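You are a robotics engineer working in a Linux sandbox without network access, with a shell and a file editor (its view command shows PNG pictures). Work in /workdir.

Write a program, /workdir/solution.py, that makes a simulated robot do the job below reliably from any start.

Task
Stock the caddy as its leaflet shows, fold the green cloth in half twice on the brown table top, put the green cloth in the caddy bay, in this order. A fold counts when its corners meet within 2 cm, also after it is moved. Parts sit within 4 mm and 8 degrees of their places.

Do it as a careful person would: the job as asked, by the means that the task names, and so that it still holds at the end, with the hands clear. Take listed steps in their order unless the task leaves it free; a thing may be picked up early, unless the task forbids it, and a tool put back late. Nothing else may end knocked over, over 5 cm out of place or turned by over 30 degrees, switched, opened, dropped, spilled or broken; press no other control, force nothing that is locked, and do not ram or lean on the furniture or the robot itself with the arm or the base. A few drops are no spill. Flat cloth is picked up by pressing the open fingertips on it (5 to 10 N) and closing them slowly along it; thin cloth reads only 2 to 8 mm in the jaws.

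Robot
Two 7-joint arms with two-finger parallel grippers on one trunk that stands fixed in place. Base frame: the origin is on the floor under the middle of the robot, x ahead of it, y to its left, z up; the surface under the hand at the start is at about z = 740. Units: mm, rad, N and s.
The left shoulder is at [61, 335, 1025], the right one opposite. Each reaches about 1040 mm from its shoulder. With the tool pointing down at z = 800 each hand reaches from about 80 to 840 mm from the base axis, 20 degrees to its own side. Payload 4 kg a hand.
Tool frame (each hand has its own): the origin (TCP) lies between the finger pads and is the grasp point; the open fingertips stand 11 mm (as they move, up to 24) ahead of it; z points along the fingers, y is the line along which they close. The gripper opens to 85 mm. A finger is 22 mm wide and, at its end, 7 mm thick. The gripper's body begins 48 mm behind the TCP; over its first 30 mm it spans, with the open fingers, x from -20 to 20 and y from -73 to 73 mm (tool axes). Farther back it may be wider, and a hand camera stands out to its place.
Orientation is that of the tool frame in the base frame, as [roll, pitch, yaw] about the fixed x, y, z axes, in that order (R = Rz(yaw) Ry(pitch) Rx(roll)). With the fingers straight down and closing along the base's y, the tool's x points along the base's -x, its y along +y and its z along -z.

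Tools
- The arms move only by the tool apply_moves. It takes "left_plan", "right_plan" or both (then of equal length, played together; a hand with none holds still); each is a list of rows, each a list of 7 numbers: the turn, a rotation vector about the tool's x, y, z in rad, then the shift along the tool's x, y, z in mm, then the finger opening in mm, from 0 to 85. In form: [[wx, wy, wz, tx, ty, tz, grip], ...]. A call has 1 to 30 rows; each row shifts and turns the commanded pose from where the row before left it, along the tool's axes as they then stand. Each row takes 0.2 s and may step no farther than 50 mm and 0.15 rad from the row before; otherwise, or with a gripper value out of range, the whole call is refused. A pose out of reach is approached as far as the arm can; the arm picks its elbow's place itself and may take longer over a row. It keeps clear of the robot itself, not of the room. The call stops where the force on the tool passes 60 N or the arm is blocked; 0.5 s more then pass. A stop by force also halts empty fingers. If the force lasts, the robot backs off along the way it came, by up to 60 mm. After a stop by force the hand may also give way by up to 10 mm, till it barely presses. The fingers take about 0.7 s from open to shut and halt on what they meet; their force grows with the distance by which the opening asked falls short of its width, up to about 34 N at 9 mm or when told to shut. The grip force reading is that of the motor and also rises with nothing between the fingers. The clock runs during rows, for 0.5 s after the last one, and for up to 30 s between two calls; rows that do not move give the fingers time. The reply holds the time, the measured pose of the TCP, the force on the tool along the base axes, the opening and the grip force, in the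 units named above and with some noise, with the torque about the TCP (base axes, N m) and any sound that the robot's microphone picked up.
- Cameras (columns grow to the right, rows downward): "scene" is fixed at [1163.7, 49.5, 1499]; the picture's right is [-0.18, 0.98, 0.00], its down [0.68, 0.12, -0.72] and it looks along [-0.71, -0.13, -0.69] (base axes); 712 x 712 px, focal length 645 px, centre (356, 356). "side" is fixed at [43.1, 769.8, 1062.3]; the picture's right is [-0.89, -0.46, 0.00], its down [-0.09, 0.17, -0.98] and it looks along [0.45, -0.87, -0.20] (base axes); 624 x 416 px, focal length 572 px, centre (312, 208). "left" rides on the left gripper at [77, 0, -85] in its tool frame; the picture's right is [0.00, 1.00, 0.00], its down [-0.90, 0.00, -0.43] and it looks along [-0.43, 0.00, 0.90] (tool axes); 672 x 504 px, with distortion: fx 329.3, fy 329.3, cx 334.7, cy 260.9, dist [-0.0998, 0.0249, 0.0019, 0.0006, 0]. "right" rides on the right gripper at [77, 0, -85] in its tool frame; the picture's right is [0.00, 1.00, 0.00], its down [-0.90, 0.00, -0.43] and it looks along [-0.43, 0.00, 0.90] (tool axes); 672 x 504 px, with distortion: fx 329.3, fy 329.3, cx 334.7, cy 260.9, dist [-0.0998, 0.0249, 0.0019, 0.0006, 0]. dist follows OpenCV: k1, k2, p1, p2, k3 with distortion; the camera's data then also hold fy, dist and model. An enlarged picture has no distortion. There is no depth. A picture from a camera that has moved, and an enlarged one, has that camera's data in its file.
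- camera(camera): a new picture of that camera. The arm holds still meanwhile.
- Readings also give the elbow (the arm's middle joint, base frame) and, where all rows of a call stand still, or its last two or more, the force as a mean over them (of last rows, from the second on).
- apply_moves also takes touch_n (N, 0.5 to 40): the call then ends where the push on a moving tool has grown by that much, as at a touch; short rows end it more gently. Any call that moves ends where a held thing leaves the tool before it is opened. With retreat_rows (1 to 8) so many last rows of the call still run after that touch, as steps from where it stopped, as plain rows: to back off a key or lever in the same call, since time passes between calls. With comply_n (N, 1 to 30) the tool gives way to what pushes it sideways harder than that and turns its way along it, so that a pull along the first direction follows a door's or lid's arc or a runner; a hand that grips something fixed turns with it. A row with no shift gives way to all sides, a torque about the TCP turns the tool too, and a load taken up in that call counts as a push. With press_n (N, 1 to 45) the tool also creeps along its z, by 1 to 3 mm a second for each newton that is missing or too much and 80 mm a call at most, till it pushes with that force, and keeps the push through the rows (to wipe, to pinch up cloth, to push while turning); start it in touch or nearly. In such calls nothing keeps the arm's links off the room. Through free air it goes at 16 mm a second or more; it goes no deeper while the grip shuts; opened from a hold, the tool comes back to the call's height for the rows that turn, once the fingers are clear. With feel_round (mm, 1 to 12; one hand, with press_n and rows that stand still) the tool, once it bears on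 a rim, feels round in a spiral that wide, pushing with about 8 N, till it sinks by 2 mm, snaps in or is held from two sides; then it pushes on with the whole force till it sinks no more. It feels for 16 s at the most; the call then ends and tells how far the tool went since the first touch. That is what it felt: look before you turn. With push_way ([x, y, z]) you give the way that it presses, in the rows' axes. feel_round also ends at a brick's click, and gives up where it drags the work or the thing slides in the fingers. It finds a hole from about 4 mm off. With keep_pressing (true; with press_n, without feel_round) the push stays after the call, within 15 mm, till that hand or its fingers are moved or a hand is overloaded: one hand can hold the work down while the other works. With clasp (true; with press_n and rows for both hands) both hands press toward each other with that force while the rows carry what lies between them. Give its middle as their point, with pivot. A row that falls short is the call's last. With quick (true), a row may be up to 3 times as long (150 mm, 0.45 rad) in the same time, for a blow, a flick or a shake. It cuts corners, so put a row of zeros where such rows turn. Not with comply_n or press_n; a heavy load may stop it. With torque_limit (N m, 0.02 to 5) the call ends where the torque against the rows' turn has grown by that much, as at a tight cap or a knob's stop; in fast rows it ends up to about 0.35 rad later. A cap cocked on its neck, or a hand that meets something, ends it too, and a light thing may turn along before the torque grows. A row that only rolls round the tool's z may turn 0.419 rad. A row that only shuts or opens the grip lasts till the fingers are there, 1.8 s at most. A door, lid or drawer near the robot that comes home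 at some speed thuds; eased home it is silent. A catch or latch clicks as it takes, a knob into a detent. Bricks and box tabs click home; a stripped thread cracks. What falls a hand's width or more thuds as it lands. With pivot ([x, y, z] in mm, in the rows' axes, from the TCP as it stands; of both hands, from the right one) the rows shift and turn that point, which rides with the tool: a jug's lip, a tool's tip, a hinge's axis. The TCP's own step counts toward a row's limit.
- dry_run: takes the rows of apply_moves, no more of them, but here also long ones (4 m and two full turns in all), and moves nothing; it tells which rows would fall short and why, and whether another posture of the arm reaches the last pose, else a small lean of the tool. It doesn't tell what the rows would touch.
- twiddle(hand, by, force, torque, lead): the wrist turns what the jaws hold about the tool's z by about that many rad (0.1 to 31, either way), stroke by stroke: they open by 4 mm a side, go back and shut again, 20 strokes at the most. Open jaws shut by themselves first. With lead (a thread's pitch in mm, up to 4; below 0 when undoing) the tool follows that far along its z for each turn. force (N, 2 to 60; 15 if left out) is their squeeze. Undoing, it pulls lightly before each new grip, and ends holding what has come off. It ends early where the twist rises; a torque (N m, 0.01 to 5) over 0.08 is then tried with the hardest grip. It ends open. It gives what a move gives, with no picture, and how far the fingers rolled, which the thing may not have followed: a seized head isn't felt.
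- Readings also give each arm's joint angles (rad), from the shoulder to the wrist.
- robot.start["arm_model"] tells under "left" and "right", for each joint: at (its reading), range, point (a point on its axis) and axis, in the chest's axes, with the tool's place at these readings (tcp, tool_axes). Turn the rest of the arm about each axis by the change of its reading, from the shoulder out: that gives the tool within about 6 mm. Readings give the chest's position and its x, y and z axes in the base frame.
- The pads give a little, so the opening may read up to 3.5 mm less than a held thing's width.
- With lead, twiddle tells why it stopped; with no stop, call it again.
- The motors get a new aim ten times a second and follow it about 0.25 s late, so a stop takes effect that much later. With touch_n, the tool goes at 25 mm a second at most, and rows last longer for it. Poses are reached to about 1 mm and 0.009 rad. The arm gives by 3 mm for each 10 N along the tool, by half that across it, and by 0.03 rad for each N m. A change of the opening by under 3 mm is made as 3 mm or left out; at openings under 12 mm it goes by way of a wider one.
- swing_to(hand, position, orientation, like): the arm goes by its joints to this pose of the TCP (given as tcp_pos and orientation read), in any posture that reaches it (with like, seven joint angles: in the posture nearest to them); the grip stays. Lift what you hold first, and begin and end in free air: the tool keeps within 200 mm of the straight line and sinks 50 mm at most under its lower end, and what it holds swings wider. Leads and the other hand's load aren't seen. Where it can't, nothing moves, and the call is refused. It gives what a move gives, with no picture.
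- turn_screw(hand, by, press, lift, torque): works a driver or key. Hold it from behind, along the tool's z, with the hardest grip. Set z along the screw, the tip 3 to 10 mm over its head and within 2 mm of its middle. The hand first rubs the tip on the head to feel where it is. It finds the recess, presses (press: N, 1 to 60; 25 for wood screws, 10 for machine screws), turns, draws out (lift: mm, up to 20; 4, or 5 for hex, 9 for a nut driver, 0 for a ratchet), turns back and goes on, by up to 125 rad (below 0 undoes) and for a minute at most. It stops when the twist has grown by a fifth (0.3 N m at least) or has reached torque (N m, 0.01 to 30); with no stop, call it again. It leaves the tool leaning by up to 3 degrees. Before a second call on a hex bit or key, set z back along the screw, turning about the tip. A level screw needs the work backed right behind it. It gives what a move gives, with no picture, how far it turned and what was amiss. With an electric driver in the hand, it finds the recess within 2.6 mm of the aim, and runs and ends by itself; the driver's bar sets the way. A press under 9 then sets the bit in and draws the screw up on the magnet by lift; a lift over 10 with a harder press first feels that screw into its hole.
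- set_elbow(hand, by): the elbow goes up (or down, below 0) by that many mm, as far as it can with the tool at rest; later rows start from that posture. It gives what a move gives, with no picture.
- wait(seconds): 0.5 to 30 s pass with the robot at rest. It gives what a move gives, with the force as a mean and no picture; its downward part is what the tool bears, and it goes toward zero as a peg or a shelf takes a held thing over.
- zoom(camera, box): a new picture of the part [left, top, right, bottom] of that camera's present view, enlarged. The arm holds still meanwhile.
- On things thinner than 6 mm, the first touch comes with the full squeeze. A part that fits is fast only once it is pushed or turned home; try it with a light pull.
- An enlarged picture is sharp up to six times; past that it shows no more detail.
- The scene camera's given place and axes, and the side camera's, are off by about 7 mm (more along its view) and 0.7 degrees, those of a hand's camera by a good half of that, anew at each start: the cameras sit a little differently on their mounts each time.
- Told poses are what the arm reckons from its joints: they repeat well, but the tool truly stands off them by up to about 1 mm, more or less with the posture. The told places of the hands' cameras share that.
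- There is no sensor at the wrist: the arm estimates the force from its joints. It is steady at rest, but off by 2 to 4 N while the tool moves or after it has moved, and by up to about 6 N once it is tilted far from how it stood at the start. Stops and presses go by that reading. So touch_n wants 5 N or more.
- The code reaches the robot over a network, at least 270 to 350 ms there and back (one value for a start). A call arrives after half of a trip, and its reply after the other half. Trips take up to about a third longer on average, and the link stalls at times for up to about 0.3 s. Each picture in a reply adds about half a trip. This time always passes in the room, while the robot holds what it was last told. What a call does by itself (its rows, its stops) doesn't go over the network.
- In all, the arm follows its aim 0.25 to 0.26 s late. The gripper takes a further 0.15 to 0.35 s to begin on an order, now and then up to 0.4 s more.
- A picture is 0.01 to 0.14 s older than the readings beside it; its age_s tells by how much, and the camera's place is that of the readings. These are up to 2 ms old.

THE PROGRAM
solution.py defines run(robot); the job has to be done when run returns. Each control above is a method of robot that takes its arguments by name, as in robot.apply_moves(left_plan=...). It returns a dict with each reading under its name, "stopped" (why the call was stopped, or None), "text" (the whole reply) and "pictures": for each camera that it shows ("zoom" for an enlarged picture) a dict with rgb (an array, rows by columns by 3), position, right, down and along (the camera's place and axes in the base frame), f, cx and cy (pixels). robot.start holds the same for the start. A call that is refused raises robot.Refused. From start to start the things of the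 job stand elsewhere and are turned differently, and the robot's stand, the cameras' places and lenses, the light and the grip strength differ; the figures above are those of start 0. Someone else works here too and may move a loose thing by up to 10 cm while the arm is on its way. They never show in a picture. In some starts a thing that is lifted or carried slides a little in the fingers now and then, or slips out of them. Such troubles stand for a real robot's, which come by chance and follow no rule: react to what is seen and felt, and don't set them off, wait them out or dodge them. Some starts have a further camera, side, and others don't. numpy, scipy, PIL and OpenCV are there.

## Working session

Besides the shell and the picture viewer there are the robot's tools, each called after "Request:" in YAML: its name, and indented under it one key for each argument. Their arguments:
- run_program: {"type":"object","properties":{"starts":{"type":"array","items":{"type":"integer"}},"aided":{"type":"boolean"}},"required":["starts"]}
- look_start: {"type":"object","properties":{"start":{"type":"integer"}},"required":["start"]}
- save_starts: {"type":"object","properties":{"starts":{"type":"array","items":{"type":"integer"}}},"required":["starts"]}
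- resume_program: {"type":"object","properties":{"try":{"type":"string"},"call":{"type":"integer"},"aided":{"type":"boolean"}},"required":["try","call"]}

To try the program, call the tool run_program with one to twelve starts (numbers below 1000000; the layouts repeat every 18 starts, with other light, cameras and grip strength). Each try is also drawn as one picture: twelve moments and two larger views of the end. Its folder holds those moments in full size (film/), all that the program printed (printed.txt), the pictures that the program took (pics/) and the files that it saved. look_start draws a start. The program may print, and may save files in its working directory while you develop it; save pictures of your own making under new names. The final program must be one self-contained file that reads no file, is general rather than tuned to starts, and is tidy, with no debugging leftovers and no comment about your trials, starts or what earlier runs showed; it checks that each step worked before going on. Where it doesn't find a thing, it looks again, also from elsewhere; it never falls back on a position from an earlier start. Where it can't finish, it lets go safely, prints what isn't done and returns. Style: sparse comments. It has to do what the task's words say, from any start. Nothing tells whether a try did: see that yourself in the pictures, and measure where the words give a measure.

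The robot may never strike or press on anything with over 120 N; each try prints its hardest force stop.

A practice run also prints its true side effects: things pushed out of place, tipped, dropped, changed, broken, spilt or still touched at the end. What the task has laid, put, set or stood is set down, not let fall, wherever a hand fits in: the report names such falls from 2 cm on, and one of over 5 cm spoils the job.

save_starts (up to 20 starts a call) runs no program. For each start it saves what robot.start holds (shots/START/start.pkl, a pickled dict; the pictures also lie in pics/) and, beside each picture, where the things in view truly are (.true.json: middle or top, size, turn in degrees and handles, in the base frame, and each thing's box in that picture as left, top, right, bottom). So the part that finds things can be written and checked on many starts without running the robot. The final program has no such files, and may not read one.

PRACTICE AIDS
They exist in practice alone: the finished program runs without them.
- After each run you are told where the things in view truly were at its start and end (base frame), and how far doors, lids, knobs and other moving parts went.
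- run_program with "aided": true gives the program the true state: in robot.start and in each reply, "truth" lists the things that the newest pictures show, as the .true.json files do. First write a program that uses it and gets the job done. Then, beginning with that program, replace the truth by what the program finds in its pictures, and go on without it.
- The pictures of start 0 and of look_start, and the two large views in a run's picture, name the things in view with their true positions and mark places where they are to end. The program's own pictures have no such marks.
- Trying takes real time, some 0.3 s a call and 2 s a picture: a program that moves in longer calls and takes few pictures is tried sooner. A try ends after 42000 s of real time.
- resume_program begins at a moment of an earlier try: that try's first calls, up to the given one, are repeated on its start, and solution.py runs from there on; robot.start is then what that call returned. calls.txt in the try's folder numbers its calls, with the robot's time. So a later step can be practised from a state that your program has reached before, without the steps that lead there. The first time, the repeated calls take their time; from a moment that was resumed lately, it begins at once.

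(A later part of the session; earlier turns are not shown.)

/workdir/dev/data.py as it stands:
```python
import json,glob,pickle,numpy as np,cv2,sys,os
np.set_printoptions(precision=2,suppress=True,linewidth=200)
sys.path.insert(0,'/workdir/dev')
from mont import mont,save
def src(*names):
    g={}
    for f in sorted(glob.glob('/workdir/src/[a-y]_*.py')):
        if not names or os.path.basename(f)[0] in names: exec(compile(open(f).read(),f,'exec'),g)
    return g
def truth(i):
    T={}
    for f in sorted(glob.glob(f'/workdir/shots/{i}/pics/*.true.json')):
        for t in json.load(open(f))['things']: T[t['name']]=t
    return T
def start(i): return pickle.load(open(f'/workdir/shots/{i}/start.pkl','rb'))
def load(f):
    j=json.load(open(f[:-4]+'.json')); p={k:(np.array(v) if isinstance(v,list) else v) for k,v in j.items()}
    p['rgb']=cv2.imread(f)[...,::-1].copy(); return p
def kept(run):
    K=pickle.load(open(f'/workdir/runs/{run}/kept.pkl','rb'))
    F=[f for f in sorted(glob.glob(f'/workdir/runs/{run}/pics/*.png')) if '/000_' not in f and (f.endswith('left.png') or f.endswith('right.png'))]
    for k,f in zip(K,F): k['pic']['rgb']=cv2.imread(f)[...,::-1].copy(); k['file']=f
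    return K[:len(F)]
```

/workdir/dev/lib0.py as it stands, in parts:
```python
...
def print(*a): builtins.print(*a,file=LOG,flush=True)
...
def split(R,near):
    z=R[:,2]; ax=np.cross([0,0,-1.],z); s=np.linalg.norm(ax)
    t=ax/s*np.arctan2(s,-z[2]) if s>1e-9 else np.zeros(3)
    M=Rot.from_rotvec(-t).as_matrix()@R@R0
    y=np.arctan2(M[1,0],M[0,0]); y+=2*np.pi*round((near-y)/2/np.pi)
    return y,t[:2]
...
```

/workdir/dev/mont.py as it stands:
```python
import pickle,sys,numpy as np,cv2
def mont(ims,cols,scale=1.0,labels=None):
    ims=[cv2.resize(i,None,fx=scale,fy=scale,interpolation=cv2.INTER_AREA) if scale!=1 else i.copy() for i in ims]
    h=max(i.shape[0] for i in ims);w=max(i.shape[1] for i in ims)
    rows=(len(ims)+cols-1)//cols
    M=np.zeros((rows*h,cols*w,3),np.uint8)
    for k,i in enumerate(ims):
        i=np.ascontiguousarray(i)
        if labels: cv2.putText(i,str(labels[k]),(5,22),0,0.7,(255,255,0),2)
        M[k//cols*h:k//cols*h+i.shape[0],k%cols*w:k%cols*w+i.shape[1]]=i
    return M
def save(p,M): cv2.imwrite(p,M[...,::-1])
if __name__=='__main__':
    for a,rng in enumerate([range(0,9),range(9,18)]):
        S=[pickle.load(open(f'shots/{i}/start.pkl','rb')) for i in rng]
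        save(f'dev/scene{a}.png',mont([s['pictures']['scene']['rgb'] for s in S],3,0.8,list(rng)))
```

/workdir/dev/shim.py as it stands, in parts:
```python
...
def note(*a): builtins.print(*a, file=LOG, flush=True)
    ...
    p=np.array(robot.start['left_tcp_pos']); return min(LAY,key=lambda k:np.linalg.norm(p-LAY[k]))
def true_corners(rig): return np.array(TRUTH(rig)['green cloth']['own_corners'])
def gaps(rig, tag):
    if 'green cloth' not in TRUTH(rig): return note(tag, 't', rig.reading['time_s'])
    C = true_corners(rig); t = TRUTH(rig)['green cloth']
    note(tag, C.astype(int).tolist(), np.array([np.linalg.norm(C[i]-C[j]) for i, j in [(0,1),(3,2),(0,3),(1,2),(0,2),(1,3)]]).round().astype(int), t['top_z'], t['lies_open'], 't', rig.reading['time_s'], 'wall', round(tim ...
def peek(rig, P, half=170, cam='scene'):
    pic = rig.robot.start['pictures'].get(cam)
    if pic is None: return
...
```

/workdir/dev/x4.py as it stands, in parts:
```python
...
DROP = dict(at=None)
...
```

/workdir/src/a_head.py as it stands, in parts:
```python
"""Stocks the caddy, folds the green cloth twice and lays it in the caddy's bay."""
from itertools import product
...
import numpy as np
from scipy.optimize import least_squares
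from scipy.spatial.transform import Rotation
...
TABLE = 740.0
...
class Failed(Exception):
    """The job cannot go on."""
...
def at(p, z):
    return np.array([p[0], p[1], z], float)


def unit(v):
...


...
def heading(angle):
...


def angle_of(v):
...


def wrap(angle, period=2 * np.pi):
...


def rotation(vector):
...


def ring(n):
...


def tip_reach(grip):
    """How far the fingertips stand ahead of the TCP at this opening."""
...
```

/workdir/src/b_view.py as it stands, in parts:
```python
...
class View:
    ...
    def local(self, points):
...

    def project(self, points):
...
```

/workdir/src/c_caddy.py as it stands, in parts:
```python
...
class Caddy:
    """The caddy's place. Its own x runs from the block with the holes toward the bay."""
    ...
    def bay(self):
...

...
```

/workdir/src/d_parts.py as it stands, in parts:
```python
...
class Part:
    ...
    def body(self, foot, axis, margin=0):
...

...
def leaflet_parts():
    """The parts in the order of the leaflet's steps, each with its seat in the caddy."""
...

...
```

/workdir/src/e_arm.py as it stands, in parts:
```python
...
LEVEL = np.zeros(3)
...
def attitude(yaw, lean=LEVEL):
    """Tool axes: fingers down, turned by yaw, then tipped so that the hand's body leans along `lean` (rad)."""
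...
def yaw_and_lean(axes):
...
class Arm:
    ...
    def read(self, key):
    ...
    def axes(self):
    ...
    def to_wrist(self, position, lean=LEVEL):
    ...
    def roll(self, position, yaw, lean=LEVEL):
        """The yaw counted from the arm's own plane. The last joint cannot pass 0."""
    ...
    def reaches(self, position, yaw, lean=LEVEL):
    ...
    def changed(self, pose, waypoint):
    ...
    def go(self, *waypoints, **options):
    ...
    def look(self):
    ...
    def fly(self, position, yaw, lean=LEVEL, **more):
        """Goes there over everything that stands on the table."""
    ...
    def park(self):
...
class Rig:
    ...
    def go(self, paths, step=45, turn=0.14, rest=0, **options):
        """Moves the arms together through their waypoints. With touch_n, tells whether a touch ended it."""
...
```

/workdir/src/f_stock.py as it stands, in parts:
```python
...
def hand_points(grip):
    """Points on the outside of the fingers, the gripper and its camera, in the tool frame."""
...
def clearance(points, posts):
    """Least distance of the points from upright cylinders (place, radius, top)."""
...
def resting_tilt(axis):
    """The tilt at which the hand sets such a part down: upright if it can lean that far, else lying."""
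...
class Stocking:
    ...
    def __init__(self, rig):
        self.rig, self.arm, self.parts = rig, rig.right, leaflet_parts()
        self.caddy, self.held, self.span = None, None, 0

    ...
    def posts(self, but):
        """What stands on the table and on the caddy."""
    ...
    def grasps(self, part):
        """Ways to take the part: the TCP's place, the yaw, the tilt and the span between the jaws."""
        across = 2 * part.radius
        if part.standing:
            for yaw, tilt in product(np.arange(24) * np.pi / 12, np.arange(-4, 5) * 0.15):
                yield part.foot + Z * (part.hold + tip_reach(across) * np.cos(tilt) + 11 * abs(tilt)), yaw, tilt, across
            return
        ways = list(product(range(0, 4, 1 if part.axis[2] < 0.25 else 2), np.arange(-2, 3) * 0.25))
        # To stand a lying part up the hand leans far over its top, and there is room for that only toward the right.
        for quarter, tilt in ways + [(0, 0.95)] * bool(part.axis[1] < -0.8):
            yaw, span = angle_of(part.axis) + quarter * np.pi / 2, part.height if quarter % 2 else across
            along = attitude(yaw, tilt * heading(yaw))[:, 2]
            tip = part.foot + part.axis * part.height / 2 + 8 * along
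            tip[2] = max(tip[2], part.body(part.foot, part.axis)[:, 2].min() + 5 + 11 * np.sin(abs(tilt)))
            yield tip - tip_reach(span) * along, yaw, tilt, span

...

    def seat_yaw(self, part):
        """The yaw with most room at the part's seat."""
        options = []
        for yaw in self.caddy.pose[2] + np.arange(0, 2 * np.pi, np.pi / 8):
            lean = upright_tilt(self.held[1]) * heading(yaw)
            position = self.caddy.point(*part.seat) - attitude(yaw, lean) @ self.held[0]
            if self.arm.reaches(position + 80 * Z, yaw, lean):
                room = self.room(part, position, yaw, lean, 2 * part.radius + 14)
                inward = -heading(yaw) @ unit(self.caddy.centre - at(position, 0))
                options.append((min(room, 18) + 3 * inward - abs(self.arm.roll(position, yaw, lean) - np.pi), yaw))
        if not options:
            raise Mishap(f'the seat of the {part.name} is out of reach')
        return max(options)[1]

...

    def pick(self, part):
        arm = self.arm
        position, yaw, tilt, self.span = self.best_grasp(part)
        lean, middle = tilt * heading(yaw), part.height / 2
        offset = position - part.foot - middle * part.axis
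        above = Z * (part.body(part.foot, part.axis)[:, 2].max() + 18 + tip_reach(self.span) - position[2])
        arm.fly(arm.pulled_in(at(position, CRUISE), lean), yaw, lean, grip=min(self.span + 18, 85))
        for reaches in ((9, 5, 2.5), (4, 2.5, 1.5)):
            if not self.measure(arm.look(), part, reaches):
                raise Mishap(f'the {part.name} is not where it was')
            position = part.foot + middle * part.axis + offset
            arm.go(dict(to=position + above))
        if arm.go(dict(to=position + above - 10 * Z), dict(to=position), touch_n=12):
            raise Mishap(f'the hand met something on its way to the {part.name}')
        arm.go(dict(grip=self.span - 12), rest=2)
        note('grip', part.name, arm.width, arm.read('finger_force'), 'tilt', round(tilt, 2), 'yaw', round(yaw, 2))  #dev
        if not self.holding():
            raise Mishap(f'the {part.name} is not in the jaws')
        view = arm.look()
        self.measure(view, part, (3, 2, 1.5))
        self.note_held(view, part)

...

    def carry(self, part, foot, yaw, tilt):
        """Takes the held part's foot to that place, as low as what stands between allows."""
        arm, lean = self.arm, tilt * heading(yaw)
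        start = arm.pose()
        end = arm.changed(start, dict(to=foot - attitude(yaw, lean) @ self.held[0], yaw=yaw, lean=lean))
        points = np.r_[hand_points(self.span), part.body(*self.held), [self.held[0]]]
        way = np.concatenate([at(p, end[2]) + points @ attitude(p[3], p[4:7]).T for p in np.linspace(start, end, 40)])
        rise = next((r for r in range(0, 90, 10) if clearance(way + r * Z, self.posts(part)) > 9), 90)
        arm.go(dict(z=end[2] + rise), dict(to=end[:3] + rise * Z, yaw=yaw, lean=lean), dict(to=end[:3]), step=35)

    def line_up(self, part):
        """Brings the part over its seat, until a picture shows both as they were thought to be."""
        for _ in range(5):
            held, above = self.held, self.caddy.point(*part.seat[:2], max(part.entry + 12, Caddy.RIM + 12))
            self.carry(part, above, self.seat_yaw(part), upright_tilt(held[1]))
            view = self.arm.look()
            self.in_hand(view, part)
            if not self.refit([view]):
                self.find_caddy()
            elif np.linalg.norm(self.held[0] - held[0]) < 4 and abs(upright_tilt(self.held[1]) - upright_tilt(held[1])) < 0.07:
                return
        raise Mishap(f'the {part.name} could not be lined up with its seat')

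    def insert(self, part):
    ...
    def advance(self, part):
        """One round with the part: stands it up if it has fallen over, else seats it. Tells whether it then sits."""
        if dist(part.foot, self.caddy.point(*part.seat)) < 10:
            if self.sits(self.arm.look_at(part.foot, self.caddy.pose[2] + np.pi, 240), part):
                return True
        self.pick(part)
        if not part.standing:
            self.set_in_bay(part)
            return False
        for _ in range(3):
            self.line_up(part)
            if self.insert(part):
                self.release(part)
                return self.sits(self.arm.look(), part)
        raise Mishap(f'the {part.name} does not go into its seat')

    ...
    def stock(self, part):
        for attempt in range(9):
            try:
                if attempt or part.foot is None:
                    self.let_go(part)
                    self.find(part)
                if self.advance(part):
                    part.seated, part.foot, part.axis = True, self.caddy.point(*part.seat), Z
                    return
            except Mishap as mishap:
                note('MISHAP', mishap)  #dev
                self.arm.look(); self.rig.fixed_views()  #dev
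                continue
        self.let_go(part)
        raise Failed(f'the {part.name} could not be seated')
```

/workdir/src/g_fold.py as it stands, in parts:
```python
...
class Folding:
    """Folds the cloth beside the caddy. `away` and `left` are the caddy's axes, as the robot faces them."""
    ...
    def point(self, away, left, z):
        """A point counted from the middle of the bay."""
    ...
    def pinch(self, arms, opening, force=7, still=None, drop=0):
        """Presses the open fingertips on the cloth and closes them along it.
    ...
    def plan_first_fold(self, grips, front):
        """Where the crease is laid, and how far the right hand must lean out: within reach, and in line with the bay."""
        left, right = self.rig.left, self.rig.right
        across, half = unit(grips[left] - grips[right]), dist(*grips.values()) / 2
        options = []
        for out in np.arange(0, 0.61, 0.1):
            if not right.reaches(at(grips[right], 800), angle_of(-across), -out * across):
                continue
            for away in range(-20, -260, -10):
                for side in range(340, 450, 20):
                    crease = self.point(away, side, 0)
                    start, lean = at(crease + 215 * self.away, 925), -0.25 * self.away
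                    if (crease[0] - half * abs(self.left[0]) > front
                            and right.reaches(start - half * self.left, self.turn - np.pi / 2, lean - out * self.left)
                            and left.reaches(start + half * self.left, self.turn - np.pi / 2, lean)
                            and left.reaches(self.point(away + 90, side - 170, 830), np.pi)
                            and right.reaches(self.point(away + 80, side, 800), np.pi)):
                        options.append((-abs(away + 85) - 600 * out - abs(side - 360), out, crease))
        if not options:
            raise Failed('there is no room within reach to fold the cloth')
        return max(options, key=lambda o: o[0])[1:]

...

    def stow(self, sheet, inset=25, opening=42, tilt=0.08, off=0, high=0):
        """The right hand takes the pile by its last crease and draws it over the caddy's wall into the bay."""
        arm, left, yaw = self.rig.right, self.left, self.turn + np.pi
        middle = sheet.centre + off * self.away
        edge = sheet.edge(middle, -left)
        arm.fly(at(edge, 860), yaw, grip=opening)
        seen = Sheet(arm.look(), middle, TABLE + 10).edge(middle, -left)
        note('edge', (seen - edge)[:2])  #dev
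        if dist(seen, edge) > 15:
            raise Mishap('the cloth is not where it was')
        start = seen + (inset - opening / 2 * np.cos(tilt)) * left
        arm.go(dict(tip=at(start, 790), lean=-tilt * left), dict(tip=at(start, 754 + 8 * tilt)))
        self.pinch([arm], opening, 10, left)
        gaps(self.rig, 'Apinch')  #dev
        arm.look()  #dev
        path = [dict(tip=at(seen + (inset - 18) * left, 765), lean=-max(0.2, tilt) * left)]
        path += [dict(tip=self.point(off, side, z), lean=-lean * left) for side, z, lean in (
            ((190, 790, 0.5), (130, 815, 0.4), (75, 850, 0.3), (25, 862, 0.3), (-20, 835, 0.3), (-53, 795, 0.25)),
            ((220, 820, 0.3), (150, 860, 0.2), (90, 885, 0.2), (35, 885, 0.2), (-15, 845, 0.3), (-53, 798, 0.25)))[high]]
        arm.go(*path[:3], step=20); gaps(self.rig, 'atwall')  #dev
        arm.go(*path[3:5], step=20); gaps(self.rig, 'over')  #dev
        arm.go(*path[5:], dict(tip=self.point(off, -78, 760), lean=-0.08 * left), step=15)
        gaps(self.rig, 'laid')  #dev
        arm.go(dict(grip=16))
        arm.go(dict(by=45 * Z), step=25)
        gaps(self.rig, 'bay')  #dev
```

```bash
cd /workdir; for s in 94 96 100 106 99; do echo "== $s"; sed '/^stocked/q' runs/016_start$s/log.txt | sed -n '/^DROP/,$p' | grep -E "^(DROP|MISHAP|STOP|ERR|grip|   spot|  grasp)" | cut -c1-125 | sed 's/MISHAP the//g; s/ tilt / t/g; s/ yaw / y/g; s/filler //g; s/roller //g; s/stain //g; s/  */ /g' | head -22; done
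```

```text
== 94
DROP at row 5 of 17
 bottle slipped
 spot [1. 0.1 0. ] pic 23 err [ 0.7 0.3 -0.5] t90 t 126.2
 grasp merit -1
STOP stopped in row 2 (right hand): the force on the tool changed by as much as was asked; the commanded pose now lies on the
 hand met something on its way to the bottle
 spot [1. 0.1 0. ] pic 29 err [ 2. 0.6 -0.5] t90 t 150.9
 grasp merit -1
STOP stopped in row 2 (right hand): the force on the tool changed by as much as was asked; the commanded pose now lies on the
 hand met something on its way to the bottle
 spot [1. 0.1 0. ] pic 35 err [ 0.9 1. -0.5] t90 t 175.4
 grasp merit 0
STOP stopped in row 2 (right hand): the force on the tool changed by as much as was asked; the commanded pose now lies on the
 hand met something on its way to the bottle
 spot [1. 0.1 0. ] pic 41 err [ 1.6 0.6 -0.5] t90 t 200.0
 grasp merit -1
STOP stopped in row 2 (right hand): the force on the tool changed by as much as was asked; the commanded pose now lies on the
 hand met something on its way to the bottle
 spot [1. 0.1 0. ] pic 47 err [ 0.8 0.8 -0.5] t90 t 224.4
 grasp merit -1
STOP stopped in row 2 (right hand): the force on the tool changed by as much as was asked; the commanded pose now lies on the
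 hand met something on its way to the bottle
== 96
DROP at row 4 of 9
 tub slipped
 spot [0.1 1. 0. ] pic 10 err [0.5 0.6 0.5] t88 t 55.4
 spot [0. 0. 1.] pic 10 err [ 7.5 -2.1 0. ] t0 t 55.4
 spot [0. 0. 1.] pic 10 err [ 2.2 -0.3 0. ] t0 t 55.4
 grasp merit 21
grip tub 46.4 26.5 t0.0 y4.63
STOP stopped in row 7 (right hand): the force on the tool changed by as much as was asked; the commanded pose now lies on the
 spot [-0. -1. 0.] pic 16 err [0.1 0.4 0.5] t88 t 90.7
 spot [0. 0. 1.] pic 16 err [1.8 4.3 0. ] t0 t 90.7
 spot [0. 0. 1.] pic 16 err [0.6 1. 0. ] t0 t 90.7
 grasp merit 36
grip tub 48.1 29.8 t0.95 y-1.57
STOP stopped in row 7 (right hand): the force on the tool changed by as much as was asked; the commanded pose now lies on the
 spot [0. 0. 1.] pic 22 err [ 0.8 -0.2 0. ] t0 t 125.5
 spot [0. 0. 1.] pic 22 err [2. 4.3 0. ] t0 t 125.5
 spot [0. 0. 1.] pic 22 err [1. 1.2 0. ] t0 t 125.5
 grasp merit 62
grip tub 48.1 32.2 t0.0 y3.14
 grasp merit 60
grip sleeve 34.3 31.9 t0.0 y5.76
DROP at row 13 of 22
== 100
DROP at row 4 of 8
 tub slipped
 spot [0. 0. 1.] pic 10 err [ 0.8 -0.9 0. ] t0 t 56.9
 spot [0. 0. 1.] pic 10 err [ 5.4 -0.8 0. ] t0 t 56.9
 spot [0. 0. 1.] pic 10 err [ 0.5 -0.7 0. ] t0 t 56.9
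 grasp merit 62
grip tub 48.8 27.1 t0.0 y3.4
 grasp merit 62
grip sleeve 34.7 26.8 t0.0 y3.4
 grasp merit 62
grip bottle 28.8 26.9 t0.0 y3.67
DROP at row 7 of 15
 bottle slipped
 spot None pic 28 err None t0 t 130.3
 spot None pic 31 err None t0 t 143.6
 spot None pic 34 err None t0 t 157.5
 spot [0. 0. 1.] pic 37 err [368.1 272.4 -48. ] t0 t 174.8
 grasp merit 46
 bottle is not where it was
 spot [0. 0. 1.] pic 42 err [368.6 274. -48. ] t0 t 196.5
 grasp merit 46
grip bottle 16.8 0.4 t0.45 y3.14
== 106
DROP at row 16 of 26
 sleeve slipped
 spot [ 0.6 -0.8 0. ] pic 15 err [-0.3 0.6 0. ] t90 t 84.5
 spot [0. 0. 1.] pic 15 err [ 2. -1. 0.] t0 t 84.5
 grasp merit 36
grip sleeve 34.9 40.7 t0.95 y-0.96
STOP stopped in row 5 (right hand): the held thing left the tool; the commanded pose is now the measured one
MISHAP a move was stopped: stopped in row 5 (right hand): the held thing left the tool; the commanded pose is now the measure
 spot [ 0.6 -0.8 0. ] pic 22 err [1.3 0.7 0. ] t90 t 112.3
 spot [0. 0. 1.] pic 22 err [ 2.4 -0.2 0. ] t0 t 112.3
 grasp merit 10
grip sleeve 34.9 40.9 t0.0 y2.18
STOP stopped in row 7 (right hand): the force on the tool changed by as much as was asked; the commanded pose now lies on the
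 spot [-0. -1. 0.] pic 28 err [0.4 0.9 0. ] t90 t 144.2
 spot [0. 0. 1.] pic 28 err [2. 0.3 0. ] t0 t 144.2
 grasp merit 36
grip sleeve 34.9 40.7 t0.95 y-1.57
STOP stopped in row 7 (right hand): the force on the tool changed by as much as was asked; the commanded pose now lies on the
 spot [0. 0. 1.] pic 34 err [ 0.4 -3.3 0. ] t0 t 179.5
 spot None pic 34 err None t0 t 179.5
 grasp merit 62
grip sleeve 33.2 40.6 t0.0 y3.14
== 99
DROP at row 4 of 13
 tub slipped
 spot [0. 0. 1.] pic 10 err [-0.2 -1.4 0. ] t0 t 56.2
 spot [0. 0. 1.] pic 10 err [-5.4 -0.2 0. ] t0 t 56.2
 spot [0. 0. 1.] pic 10 err [-1.2 -0.1 0. ] t0 t 56.2
 grasp merit 61
grip tub 48.2 23.6 t0.0 y2.09
 grasp merit 62
grip sleeve 34.6 24.1 t0.0 y3.67
 grasp merit 62
grip bottle 28.8 24.1 t0.0 y3.4
DROP at row 12 of 17
 bottle slipped
 spot None pic 28 err None t90 t 131.5
 spot None pic 31 err None t90 t 143.1
 spot None pic 34 err None t90 t 154.7
 spot None pic 37 err None t90 t 167.3
 spot None pic 40 err None t90 t 181.3
ERR Failed('the bottle was not found') Traceback (most recent call last):
```

```bash
cd /workdir; for d in runs/01[2-6]_start*; do n=$(grep -c -E "^STOP.*left the tool" $d/log.txt); m=$(grep -c -E "MISHAP.*slipped" $d/log.txt); k=$(grep -c "^DROP" $d/log.txt); if [ $n -gt 0 ] || [ $m -gt $k ]; then echo "$d stop=$n slipped=$m sim=$k $(grep -c '^stocked' $d/log.txt) $(grep -E '^ERR' $d/log.txt | cut -c1-60 | head -1)"; grep -E "^STOP.*left the tool" -B3 $d/log.txt | grep -E "^(grip|STOP|pinch|  in hand)" | cut -c1-62 | tr '\n' ';'; echo; fi; done; ls -d runs/01[2-6]_start* | wc -l; grep -h -A3 -B1 "SHORT" runs/016_start94/log.txt | cut -c1-300 | head
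```

```text
runs/013_start39 stop=1 slipped=0 sim=0 0 ERR Failed('the roller sleeve could not be seated') Tracebac
  in hand [ 3.5  0.  -0.2] [-0.4  2.9 -0.1] 0.95 33.2;STOP stopped in row 18 (right hand): the held thing left the t;
runs/013_start40 stop=1 slipped=0 sim=0 0 ERR Failed('the roller sleeve could not be seated') Tracebac
grip roller sleeve 34.7 31.2 lean [-0.1  0.  -0. ] yaw 6.02;STOP stopped in row 12 (right hand): the held thing left the t;
runs/013_start50 stop=1 slipped=0 sim=0 1 
grip roller sleeve 34.0 44.0 lean [-0.5  0.   0. ] yaw 3.14;STOP stopped in row 12 (right hand): the held thing left the t;
runs/014_start54 stop=1 slipped=0 sim=0 1 ERR Mishap('the filler tub is not where it was') Traceback (
  in hand [-0.7 -0.   4.3] [-0.1 -0.2  0. ] 0.94 28.9;STOP stopped in row 8 (right hand): the held thing left the to;
runs/014_start60 stop=1 slipped=0 sim=0 1 
grip roller sleeve 34.4 36.3 tilt 0.0 yaw 5.76;STOP stopped in row 14 (right hand): the held thing left the t;
runs/015_start76 stop=1 slipped=0 sim=0 1 ERR Mishap('the left hand fell short of a pose') Traceback (
grip filler tub 48.8 23.7 tilt 0.0 yaw 5.76;STOP stopped in row 5 (right hand): the held thing left the to;
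runs/015_start83 stop=2 slipped=0 sim=0 1 ERR Mishap('the left hand fell short of a pose') Traceback (
grip stain bottle 28.8 33.6 tilt 0.95 yaw -1.57;STOP stopped in row 4 (right hand): the held thing left the to;grip stain bottle 28.5 33.8 tilt 0.95 yaw -1.57;STOP stopped in row 5 (right hand): the held thing left the to;
runs/015_start88 stop=4 slipped=0 sim=0 0 ERR Failed('the roller sleeve could not be seated') Tracebac
grip filler tub 48.4 35.9 tilt 0.0 yaw 3.67;STOP stopped in row 6 (right hand): the held thing left the to;grip roller sleeve 34.8 36.6 tilt 0.0 yaw 4.71;STOP stopped in row 17 (right hand): the held thing left the t;grip roller sleeve 35.2 36.5 tilt 0.0 yaw 3.01;STOP stopped in row 14 (right hand): the held thing left the t;grip roller sleeve 34.8 37.1 tilt 0.0 yaw 4.71;STOP stopped in row 9 (right hand): the held thing left the to;
runs/016_start106 stop=1 slipped=2 sim=2 1 ERR Failed('the stain bottle could not be seated') Traceback
grip roller sleeve 34.9 40.7 tilt 0.95 yaw -0.96;STOP stopped in row 5 (right hand): the held thing left the to;
runs/016_start93 stop=1 slipped=1 sim=1 1 ERR Mishap('the cloth is not where it was') Traceback (most 
  in hand [-0.5  0.  -0. ] [-0.   0.3 -0. ] 0.91 33.5;STOP stopped in row 13 (right hand): the held thing left the t;
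60
Th28 [[586, -221, 741], [578, -145, 823], [608, 136, 744], [606, 130, 742]] [112   7 352 293 358 288] 838.0 0.47 t 405.8 wall 1975
SHORT [ 529.8 -230.9  836.5    3.1    0.    -0.     0.    20. ] time_s: 411.5
left_tcp_pos: [530.1, -218.8, 776.9]
left_orientation: [-3.096, -0.003, -0.049]
left_contact_force: [0.6, 3.9, 1.7]
```

```bash
cd /workdir; cat dev/t24.py; cat > dev/t28.py <<'E'
import sys; sys.path.insert(0,'dev')
from data import *
g=src(); ims=[]
for r,name in (('016_start94','stain bottle'),('016_start96','roller sleeve'),('016_start106','stain bottle')):
    K=kept(r); L=open(f'runs/{r}/log.txt').read().split('\nstocked')[0]
    import re
    idx=[int(x) for x in re.findall(r'pic (\d+)',L)][-1]
    print(r, [l[:60] for l in L.splitlines() if l.startswith(('MISHAP','grip','  grasp'))][-5:])
    for k in (K[idx-3],K[idx-1],K[idx+1]):
        T=k['truth']; t=T[name]; v=g['View'](k['pic'],k['mount']); u=v.project(np.array(t['centre'])); s=110*v.focal[0]/v.local(np.array(t['centre']))[2]
        M=np.array([[160/s,0,160-u[0]*160/s],[0,160/s,160-u[1]*160/s]]); ims.append(cv2.warpAffine(k['pic']['rgb'],M,(320,320)))
    print(t, T['blue caddy']['centre'],T['blue caddy'].get('turn'), k['pos'], g['yaw_and_lean'](k['axes']), k['width'])
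save('dev/a.png',mont(ims,3))
E
python3 dev/t28.py
```

```text
from data import *
g=src('a','b','c','d'); globals().update(g)
I=[];L=[]
for st,name,idx in (('013_start45','stain bottle',(19,20,21,22,23,24,25,26,27)),):
    K=kept(st)
    for j in idx:
        k=K[j]; v=View(k['pic'],k['mount'],k['width']); c=np.array(k['truth'][name]['centre']); u=v.project(c); h=int(60*v.focal[0]/v.local(c)[2])
        I.append(cv2.resize(cv2.getRectSubPix(k['pic']['rgb'],(2*h,2*h),tuple(u)),(260,260),interpolation=cv2.INTER_CUBIC)); L.append(f'{j}')
save('a.png',mont(I,5,1,L))
016_start94 ['MISHAP the hand met something on its way to the stain bottle', '  grasp merit -1', 'MISHAP the hand met something on its way to the stain bottle', '  grasp merit -1', 'MISHAP the hand met something on its way to the stain bottle']
{'name': 'stain bottle', 'centre': [525.0, -240.0, 755.0], 'size': [29.0, 29.0, 66.0], 'yaw': 97.0, 'tilt': 90, 'foot_top_z': [740.0, 769.0]} [513.0, -364.0, 773.0] None [ 523.7 -239.5  790.8] (-3.0575834682542213, array([0., 0., 0.])) 47.2
016_start96 ['MISHAP the hand met something on its way to the roller sleev', '  grasp merit 0', 'MISHAP the hand met something on its way to the roller sleev', '  grasp merit 62', 'grip stain bottle 28.9 31.4 tilt 0.0 yaw 3.4']
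{'name': 'roller sleeve', 'centre': [479.0, -303.0, 763.0], 'size': [35.0, 33.0, 76.0], 'yaw': -90.0, 'tilt': 90, 'foot_top_z': [739.0, 786.0]} [521.0, -358.0, 773.0] None [ 544.9   84.3 1124.6] (3.141592653589793, array([-0., -0.,  0.])) 85.3
016_start106 ['MISHAP the stain bottle is not where it was', '  grasp merit -2', 'MISHAP the stain bottle is not where it was', '  grasp merit -2', 'MISHAP the stain bottle is not where it was']
{'name': 'stain bottle', 'centre': [556.0, -226.0, 760.0], 'size': [29.0, 29.0, 66.0], 'yaw': -117.0, 'tilt': 90, 'foot_top_z': [741.0, 780.0]} [568.0, -299.0, 773.0] None [ 557.2 -224.8  894. ] (2.7005926535897933, array([-0., -0.,  0.])) 47.2
```

View /workdir/dev/a.png

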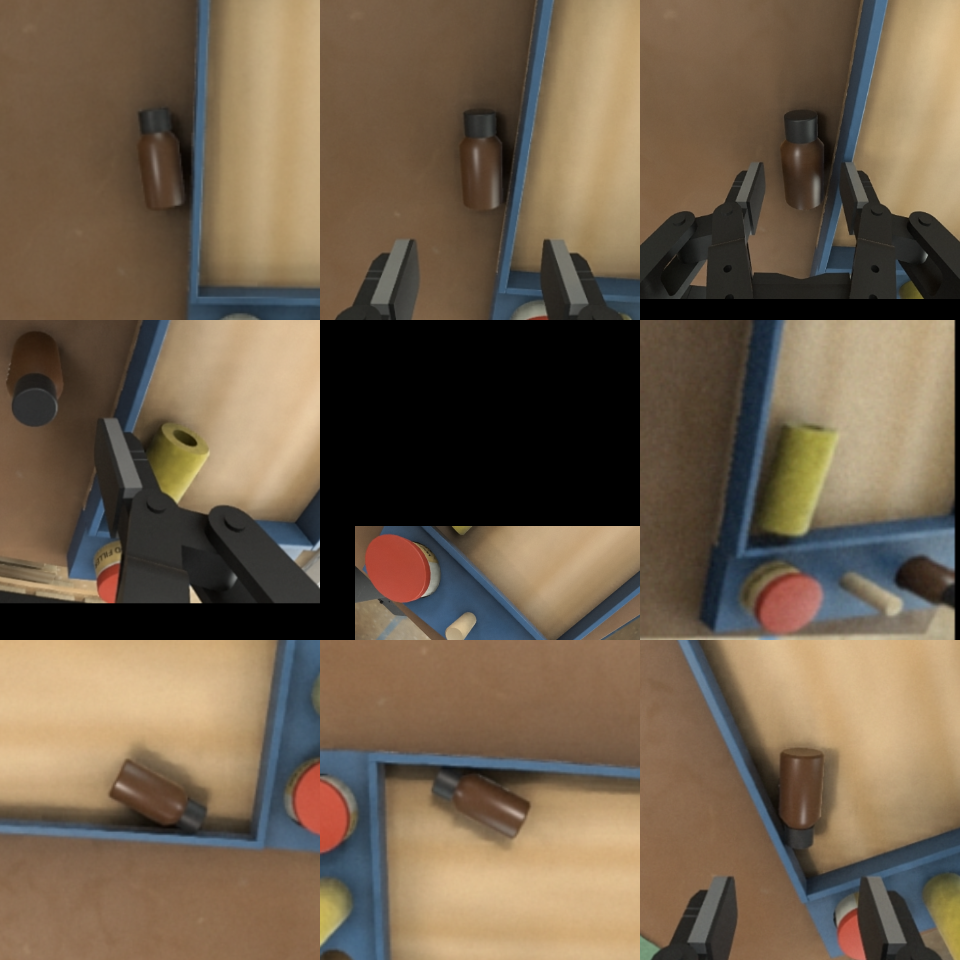

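```bash
cd /workdir; sed '/^stocked/q' runs/016_start106/log.txt | tail -12 | cut -c1-130; cat dev/t26.py
```

```text
  grasp merit -2
   measure 0.30 0.32 stain  pic 85 err [-4.3  7.5  0.5] tilt 90 t 386.1
MISHAP the stain bottle is not where it was
ERR Failed('the stain bottle could not be seated') Traceback (most recent call last):
  File "solution.py", line 1322, in run
    try: job.stock(p)
         ~~~~~~~~~^^^
  File "solution.py", line 1073, in stock
    raise Failed(f'the {part.name} could not be seated')
<run_path>.Failed: the stain bottle could not be seated

stocked t 389.1 wall 1367
from data import *
g=src(); g['note']=lambda *a:None; globals().update(g)
class Rb: pass
for i in range(18):
    r=Rb(); r.start=start(i); rig=Rig(r); J=Stocking(rig); T=truth(i); c=T['blue caddy']; J.caddy=Caddy(*c['centre'][:2],np.radians(c['yaw']+90))
    for p in J.parts: p.foot=at(T[p.name]['centre'],TABLE) if p.name in T else None
    out=[]
    for p in J.parts:
        if p.foot is None: continue
        pos,yaw,tilt,span=J.best_grasp(p); ax=attitude(yaw,tilt*heading(yaw)); J.held=((p.foot-pos)@ax,Z@ax); J.span=span
        r0=J.room(p,pos,yaw,tilt*heading(yaw),span+18)
        y=J.seat_yaw(p); lean=upright_tilt(J.held[1])*heading(y); P=J.caddy.point(*p.seat)-attitude(y,lean)@J.held[0]
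        out.append('t%.2f r%.0f | y%.0f r%.0f'%(tilt,r0,np.degrees(wrap(y-J.caddy.pose[2])),J.room(p,P,y,lean,2*p.radius+14))); p.foot=J.caddy.point(*p.seat); p.seated=True
    print(i,*out,sep='    ')
```

```bash
cd /workdir; python3 - <<'E'
import re
p='src/f_stock.py'; s=open(p).read()
a=s.index("    def carry(self"); b=s.index("    def line_up(self")
s=s[:a]+'''    def ground(self, part, points):
        """The height of what stands at or close to each of these places."""
        over_caddy = (abs(self.caddy.own(points)[..., :2]) < np.add(Caddy.HALF, 12)).all(-1)
        heights = np.where(over_caddy, Caddy.RIM, TABLE)
        for place, radius, top in self.posts(part):
            heights = np.maximum(heights, top * (np.linalg.norm((points - place)[..., :2], axis=-1) < radius + 11))
        return heights

    def carry(self, part, foot, yaw, tilt):
        """Takes the held part's foot to that place by the lowest way: straight, or round by the bay."""
        arm, lean = self.arm, tilt * heading(yaw)
        start = arm.pose()
        end = arm.changed(start, dict(to=foot - attitude(yaw, lean) @ self.held[0], yaw=yaw, lean=lean))
        core = np.linspace(self.held[0], self.held[0] + part.height * self.held[1], 5)
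        points, shares = np.r_[hand_points(self.span), part.body(*self.held), core], np.linspace(0, 1, 41)[:, None]

        def route(bow, turned):
            poses = start + (end - start) * np.where(np.arange(8) < 3, shares, np.minimum(shares / turned, 1))
            poses[:, :3] += bow * np.sin(np.pi * shares) * self.caddy.axes[:, 0]
            way = np.array([at(p, 0) + points @ attitude(p[3], p[4:7]).T for p in poses])
            poses[:, 2] = maximum_filter1d((self.ground(part, way) + 9 - way[..., 2]).max(1), 9)
            return poses[::4]

        def cost(poses):
            legs = np.diff(poses, axis=0)
            rows = np.maximum(np.linalg.norm(legs[:, :3], axis=1) / 35, np.linalg.norm(legs[:, 3:7], axis=1) / 0.14)
            reached = all(arm.reaches(p[:3], p[3], p[4:7]) for p in poses[1:-1])
            return rows @ (poses[1:, 2] - TABLE - np.linalg.norm(self.held[0]) + 20) + 1e4 * (not reached)

        poses = min((route(*way) for way in product((0, 45, 90), (0.5, 1))), key=cost)
        note('  route', *(poses[:, 2] - TABLE - np.linalg.norm(self.held[0])).astype(int))  #dev
        arm.go(*[dict(to=p[:3], yaw=p[3], lean=p[4:7]) for p in (*poses, end)], step=35)

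'''+s[b:]
a=s.index("        ways = list(product(range(0, 4"); b=s.index("    def seat_yaw")
s=s[:a]+'''        ways = list(product(range(0, 4, 1 if part.axis[2] < 0.25 else 2), np.arange(-2, 3) * 0.25, (0, -1, 1)))
        # To stand a lying part up the hand leans far over its top, and there is room for that only toward the right.
        for quarter, tilt, shift in ways + [(0, 0.95, 0)] * bool(part.axis[1] < -0.8):
            yaw, span = angle_of(part.axis) + quarter * np.pi / 2, part.height if quarter % 2 else across
            along = attitude(yaw, tilt * heading(yaw))[:, 2]
            tip = part.foot + part.axis * part.height / 2 + 8 * along + shift * (4 if quarter % 2 else 9) * heading(yaw)
            tip[2] = max(tip[2], part.body(part.foot, part.axis)[:, 2].min() + 5 + 11 * np.sin(abs(tilt)))
            yield tip - tip_reach(span) * along, yaw, tilt, span

    def best_grasp(self, part):
        """The one with most room, or None. The hand leans only as far as the reach asks, or to stand the part up."""
        options = []
        for position, yaw, tilt, span in self.grasps(part):
            lean = tilt * heading(yaw)
            axis = part.axis @ attitude(yaw, lean)
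            if self.arm.reaches(position + 60 * Z, yaw, lean) and -0.65 < resting_tilt(axis) < 0.9:
                room = self.room(part, position, yaw, lean, min(span + 18, 85))
                stands = -axis[2] > 0.78 and room > 4
                turn = abs(self.arm.roll(position, yaw, lean) - np.pi)
                merit = min(room, 20) + 40 * stands - 25 * abs(tilt) - 12 * (span == part.height) - turn
                options += [(merit, position, yaw, tilt, span)] * bool(room > 3)
        note('  grasp merit', options and round(max(o[0] for o in options)))  #dev
        return max(options, key=lambda o: o[0])[1:] if options else None

    def nudge(self, part):
        """Draws the part away from the caddy's walls with the shut fingertips on top of it."""
        arm, caddy, middle = self.arm, self.caddy, part.foot + 0.45 * part.height * part.axis
        own, top = caddy.own(middle)[:2], middle[2] + (0.55 * part.height if part.standing else part.radius)
        out = own - np.clip(own, np.negative(Caddy.HALF), Caddy.HALF)
        way = unit(caddy.axes[:, :2] @ out if out.any() else at(caddy.bay - middle, 0))
        above = at(middle, top + tip_reach(0) + 12)
        yaws = [yaw for yaw in angle_of(way) + np.arange(4) * np.pi / 2 if arm.reaches(above + 50 * Z, yaw)]
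        if not yaws:
            raise Failed(f'the {part.name} is out of reach')
        yaw = max(yaws, key=lambda a: min(self.room(part, above - 12 * Z, a, LEVEL, 0), 6) + 9 * abs(heading(a) @ way))
        arm.fly(above, yaw, grip=0)
        arm.go(dict(by=-20 * Z), touch_n=6, step=3)
        note('nudge', arm.position - above, arm.read('contact_force'), way)  #dev
        arm.go(dict(by=22 * way), dict(by=40 * Z), step=5)

'''+s[b:]
s=s.replace('''    def pick(self, part):
        arm = self.arm
        position, yaw, tilt, self.span = self.best_grasp(part)
        lean, middle''','''    def pick(self, part, position, yaw, tilt, span):
        arm, self.span = self.arm, span
        lean, middle''')
s=s.replace('''        self.pick(part)
        if not part.standing:''','''        grasp = self.best_grasp(part)
        self.misses += 1
        if grasp is None or self.misses % 3 == 0:
            self.nudge(part)
            return False
        self.pick(part, *grasp)
        self.misses = 0
        if not part.standing:''')
s=s.replace("self.caddy, self.held, self.span = None, None, 0","self.caddy, self.held, self.span, self.misses = None, None, 0, 0")
s=s.replace("for attempt in range(9):","for attempt in range(14):")
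open(p,'w').write(s)
p='src/a_head.py'; s=open(p).read()
s=s.replace("from scipy.optimize","from scipy.ndimage import maximum_filter1d\nfrom scipy.optimize"); open(p,'w').write(s)

p='src/g_fold.py'; s=open(p).read()
a=s.index("    def stow(self")
s=s[:a]+'''    def stow(self, sheet, inset=22, opening=40, side=0.55, half=52, drag=0):
        """Both hands pinch the last crease, lift the pile, turn it along the bay and lay it down toward the robot."""
        rig, left, right = self.rig, self.rig.left, self.rig.right
        turn = self.turn + wrap(sheet.turn() - self.turn, np.pi / 2)
        along, inward = heading(turn), heading(turn + np.pi / 2)
        outs = {left: -side, right: 0}
        edges = {arm: sheet.edge(sheet.centre + s * half * along, -inward) for arm, s in ((left, -1), (right, 1))}
        starts = {arm: edges[arm] + (inset - opening / 2 + 1) * inward - 11 * outs[arm] * along for arm in outs}
        leans = {arm: yaw_and_lean(rotation(0.08 * along) @ attitude(turn + np.pi, outs[arm] * along)) for arm in outs}
        for arm in outs:
            arm.fly(at(starts[arm], 850) + 140 * outs[arm] * along, *leans[arm], grip=opening)
        if not sheet.unmoved(right.look(), edges[right]):
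            note('MOVED?')  #dev
        rig.go({arm: [dict(tip=at(starts[arm], z + 11 * abs(outs[arm]))) for z in (790, 756)] for arm in outs})
        self.pinch(outs, opening, 10, inward)
        gaps(rig, 'Apinch')  #dev
        left.look()  #dev
        tips = {arm: arm.position + tip_reach(0) * arm.axes[:, 2] for arm in outs}
        middle, frames = (tips[left] + tips[right]) / 2, {arm: arm.axes for arm in outs}
        note('  tips', *tips.values())  #dev

        def hold(place, angle, tilt):
            turning = rotation(angle * Z) @ rotation((tilt - 0.08) * along)
            return {arm: dict(zip(('yaw', 'lean'), yaw_and_lean(turning @ frames[arm])),
                              tip=place + turning @ (tips[arm] - middle)) for arm in outs}

        def reached(poses):
            return all(arm.reaches(arm.changed(arm.pose(), pose)[:3], pose['yaw'], pose['lean'])
                       for arm, pose in poses.items())

        def follow(path, **options):
            rig.go({arm: [poses[arm] for poses in path] for arm in outs}, **options)

        quarter, entry = wrap(self.turn - turn) - np.pi / 2, self.point(50, 60, 945)
        tilt = next((t for t in np.arange(0.2, 0.7, 0.05) if reached(hold(self.point(103, 0, 925), quarter, t))), 0.7)
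        note('  tilt', round(tilt, 2))  #dev
        way = at(entry - middle, 0)
        path = [hold(middle + 25 * Z, 0, 0.15), hold(at(middle + 0.08 * way, 860), 0, 0.3)]
        path += [hold(at(middle + (0.2 + 0.8 * s) * way, 945), min(1.4 * s, 1) * quarter, 0.3 + s * (tilt - 0.3))
                 for s in np.linspace(0, 1, 8)]
        follow(path[:3], step=20); gaps(rig, 'hung'); note('  widths', left.width, right.width)  #dev
        follow(path[3:] + [hold(self.point(70, 0, 943), quarter, tilt), hold(self.point(103, 0, 925), quarter, tilt)],
               step=20, turn=0.08, rest=3)
        gaps(rig, 'over'); note('  own', self.caddy.own(true_corners(rig)).ravel()); peek(rig, self.point(0, 0, 820), 230)  #dev
        lay = (((103, 915, 1), (75, 903, 0.9), (40, 888, 0.75), (-20, 840, 0.4), (-58, 792, 0.15), (-75, 760, 0)),
               ((103, 915, 1), (75, 893, 0.9), (35, 862, 0.75), (-20, 812, 0.4), (-55, 780, 0.15), (-75, 760, 0)))[drag]
        follow([hold(self.point(away, 0, z), quarter, share * tilt) for away, z, share in lay], step=15)
        gaps(rig, 'laid')  #dev
        rig.go({arm: [dict(grip=16)] for arm in outs})
        rig.go({arm: [dict(by=45 * Z), dict(by=60 * Z + 30 * self.away)] for arm in outs}, step=25)
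        gaps(rig, 'bay')  #dev
        left.park()
'''
s=s.replace("right.reaches(self.point(away + 80, side, 800), np.pi)","right.reaches(self.point(away + 130, side, 840), np.pi)")
open(p,'w').write(s)
E
cat > dev/t29.py <<'E'
# kinematic mock of the cloth part: checks reach and hand-hand distance for all layouts
import sys; sys.path.insert(0,'dev')
from data import *
g=src(); notes=[]; g.update(note=lambda *a:notes.append(a),gaps=lambda *a:None,peek=lambda *a:None,true_corners=lambda r:np.zeros((4,3))); globals().update(g)
class Rb: pass
def mock(rig,stat):
    def play(plans,**o):
        for k in range(len(next(iter(plans.values())))):
            P={}
            for arm,rows in plans.items():
                r=np.array(rows[k]); A=arm.axes; p=arm.position+A@r[3:6]; A=A@rotation(r[:3]); arm.grip=r[6]
                rig.reading[f'{arm.name}_tcp_pos']=p; rig.reading[f'{arm.name}_orientation']=Rotation.from_matrix(A).as_euler('xyz')
                yaw,lean=yaw_and_lean(A); stat[arm.name]=max(stat.get(arm.name,0),np.linalg.norm(arm.to_wrist(p,lean)))
                stat['roll']=min(stat.get('roll',9),np.pi-abs(arm.roll(p,yaw,lean)-np.pi))
            pts=[a.position+np.r_[hand_points(a.grip),[(*q[:2],z) for q in 46*ring(12) for z in range(-140,-330,-30)]]@a.axes.T for a in (rig.left,rig.right)]
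            stat['gap']=min(stat.get('gap',999),np.linalg.norm(pts[0][:,None]-pts[1],axis=-1).min())
            stat['parts']=min(stat.get('parts',999),clearance(np.r_[pts[0],pts[1]],stat['posts']))
    rig.play=play
for i in range(18):
    r=Rb(); r.start=start(i); rig=Rig(r); rig.reading=dict(rig.reading); T=truth(i); c=T['blue caddy']; cad=Caddy(*c['centre'][:2],np.radians(c['yaw']+90))
    J=Folding(rig,cad); C=np.array(T['green cloth']['own_corners']); L,R=rig.left,rig.right
    ends={L:C[2:].mean(0),R:C[:2].mean(0)}; ac=unit(ends[L]-ends[R]); grips={L:ends[L]-32*ac,R:ends[R]+32*ac}
    out,crease=J.plan_first_fold(grips,min(C[:,0].min(),cad.centre[0]-162.5)+15)
    stat=dict(posts=[(cad.point(*p.seat),p.radius,p.seat[2]+p.height) for p in leaflet_parts()]); mock(rig,stat)
    for a in (L,R): rig.reading[f'{a.name}_tcp_pos']=a.home; rig.reading[f'{a.name}_orientation']=Rotation.from_matrix(attitude(np.pi)).as_euler('xyz'); a.look=lambda:None
    class S:
        centre=at(crease+76*J.away+91*J.left,744)
        def turn(s): return J.turn
        def edge(s,o,w): return o+91*w
        def unmoved(s,*a): return True
    notes.clear(); J.stow(S()); del stat['posts']
    print(i,'turn %.0f'%np.degrees(J.turn),'out',round(out,1),(crease-cad.bay)@rotation(J.turn*Z)[:,:2],[n[1] for n in notes if n[0]=='  tilt'][0],{k:round(float(v),1) for k,v in stat.items()})
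E
python3 dev/t29.py
```

```text
0 turn 0 out 0.0 [-100.  360.] 0.35 {'left': 710.5, 'roll': 1.3, 'gap': 22.0, 'parts': 16.9, 'right': 705.1}Traceback (most recent call last):
  File "/workdir/dev/t29.py", line 23, in <module>
    out,crease=J.plan_first_fold(grips,min(C[:,0].min(),cad.centre[0]-162.5)+15)
               ~~~~~~~~~~~~~~~~~^^^^^^^^^^^^^^^^^^^^^^^^^^^^^^^^^^^^^^^^^^^^^^^^
  File "/workdir/src/g_fold.py", line 72, in plan_first_fold
    raise Failed('there is no room within reach to fold the cloth')
Failed: there is no room within reach to fold the cloth
```

```bash
cd /workdir; python3 - <<'E'
p='src/g_fold.py'; s=open(p).read()
s=s.replace("right.reaches(self.point(away + 130, side, 840), np.pi)","right.reaches(self.point(away + 130, side - 15, 835), np.pi, -0.2 * self.left)")
s=s.replace("rotation(0.08 * along) @ attitude","rotation(0.2 * along) @ attitude").replace("(tilt - 0.08) * along","(tilt - 0.2) * along")
s=s.replace("at(starts[arm], 850) + 140 * outs[arm] * along","at(starts[arm], 835) + 140 * outs[arm] * along - 15 * inward")
s=s.replace("hold(middle + 25 * Z, 0, 0.15), hold(at(middle + 0.08 * way, 860), 0, 0.3)","hold(middle + 25 * Z, 0, 0.25), hold(at(middle + 0.1 * way, 860), 0, 0.4)")
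s=s.replace("0.3 + s * (tilt - 0.3))","0.4 + s * (tilt - 0.4))").replace("(0.2 + 0.8 * s)","(0.25 + 0.75 * s)")
open(p,'w').write(s)
E
python3 dev/t29.py
```

```text
0 turn 0 out 0.0 [-100.  360.] 0.35 {'left': 710.8, 'roll': 1.4, 'gap': 22.1, 'parts': 16.6, 'right': 678.4}
1 turn 4 out 0.3 [-130.  360.] 0.25 {'left': 710.4, 'roll': 1.3, 'gap': 22.1, 'parts': 16.6, 'right': 721.1}
2 turn -3 out 0.0 [-80. 360.] 0.2 {'left': 710.1, 'roll': 1.3, 'gap': 22.1, 'parts': 68.2, 'right': 619.6}
3 turn 8 out 0.0 [-70. 360.] 0.2 {'left': 659.7, 'roll': 1.4, 'gap': 22.1, 'parts': 68.2, 'right': 639.5}
4 turn -1 out 0.0 [-100.  360.] 0.35 {'left': 706.2, 'roll': 1.4, 'gap': 22.1, 'parts': 16.6, 'right': 603.4}
5 turn -4 out 0.0 [-140.  340.] 0.35 {'left': 713.0, 'roll': 1.1, 'gap': 22.1, 'parts': 16.6, 'right': 725.0}
6 turn 6 out 0.0 [-80. 360.] 0.2 {'left': 713.2, 'roll': 1.6, 'gap': 22.1, 'parts': 16.6, 'right': 603.1}
7 turn 1 out 0.0 [-80. 360.] 0.2 {'left': 673.2, 'roll': 1.2, 'gap': 22.1, 'parts': 16.6, 'right': 706.2}
8 turn 0 out 0.0 [-100.  360.] 0.35 {'left': 714.3, 'roll': 1.4, 'gap': 22.1, 'parts': 16.6, 'right': 650.3}
9 turn -2 out 0.0 [-130.  380.] 0.5 {'left': 715.2, 'roll': 1.3, 'gap': 22.1, 'parts': 16.6, 'right': 694.1}
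10 turn 1 out 0.0 [-80. 360.] 0.3 {'left': 710.6, 'roll': 1.4, 'gap': 22.1, 'parts': 16.6, 'right': 672.9}
11 turn 1 out 0.0 [-100.  380.] 0.4 {'left': 710.5, 'roll': 1.5, 'gap': 22.1, 'parts': 16.6, 'right': 637.8}
12 turn -4 out 0.0 [-120.  380.] 0.5 {'left': 708.4, 'roll': 1.3, 'gap': 22.1, 'parts': 16.6, 'right': 696.4}
13 turn -3 out 0.0 [-150.  400.] 0.65 {'left': 729.0, 'roll': 1.4, 'gap': 22.1, 'parts': 16.6, 'right': 661.5}
14 turn 0 out 0.0 [-170.  360.] 0.6 {'left': 717.7, 'roll': 1.3, 'gap': 22.1, 'parts': 16.6, 'right': 719.9}
15 turn 0 out 0.0 [-80. 360.] 0.2 {'left': 661.8, 'roll': 1.2, 'gap': 22.1, 'parts': 68.2, 'right': 666.0}
16 turn -4 out 0.0 [-100.  360.] 0.4 {'left': 704.3, 'roll': 1.3, 'gap': 22.1, 'parts': 16.6, 'right': 696.1}
17 turn 1 out 0.0 [-100.  380.] 0.4 {'left': 712.8, 'roll': 1.5, 'gap': 22.1, 'parts': 16.6, 'right': 630.5}
```

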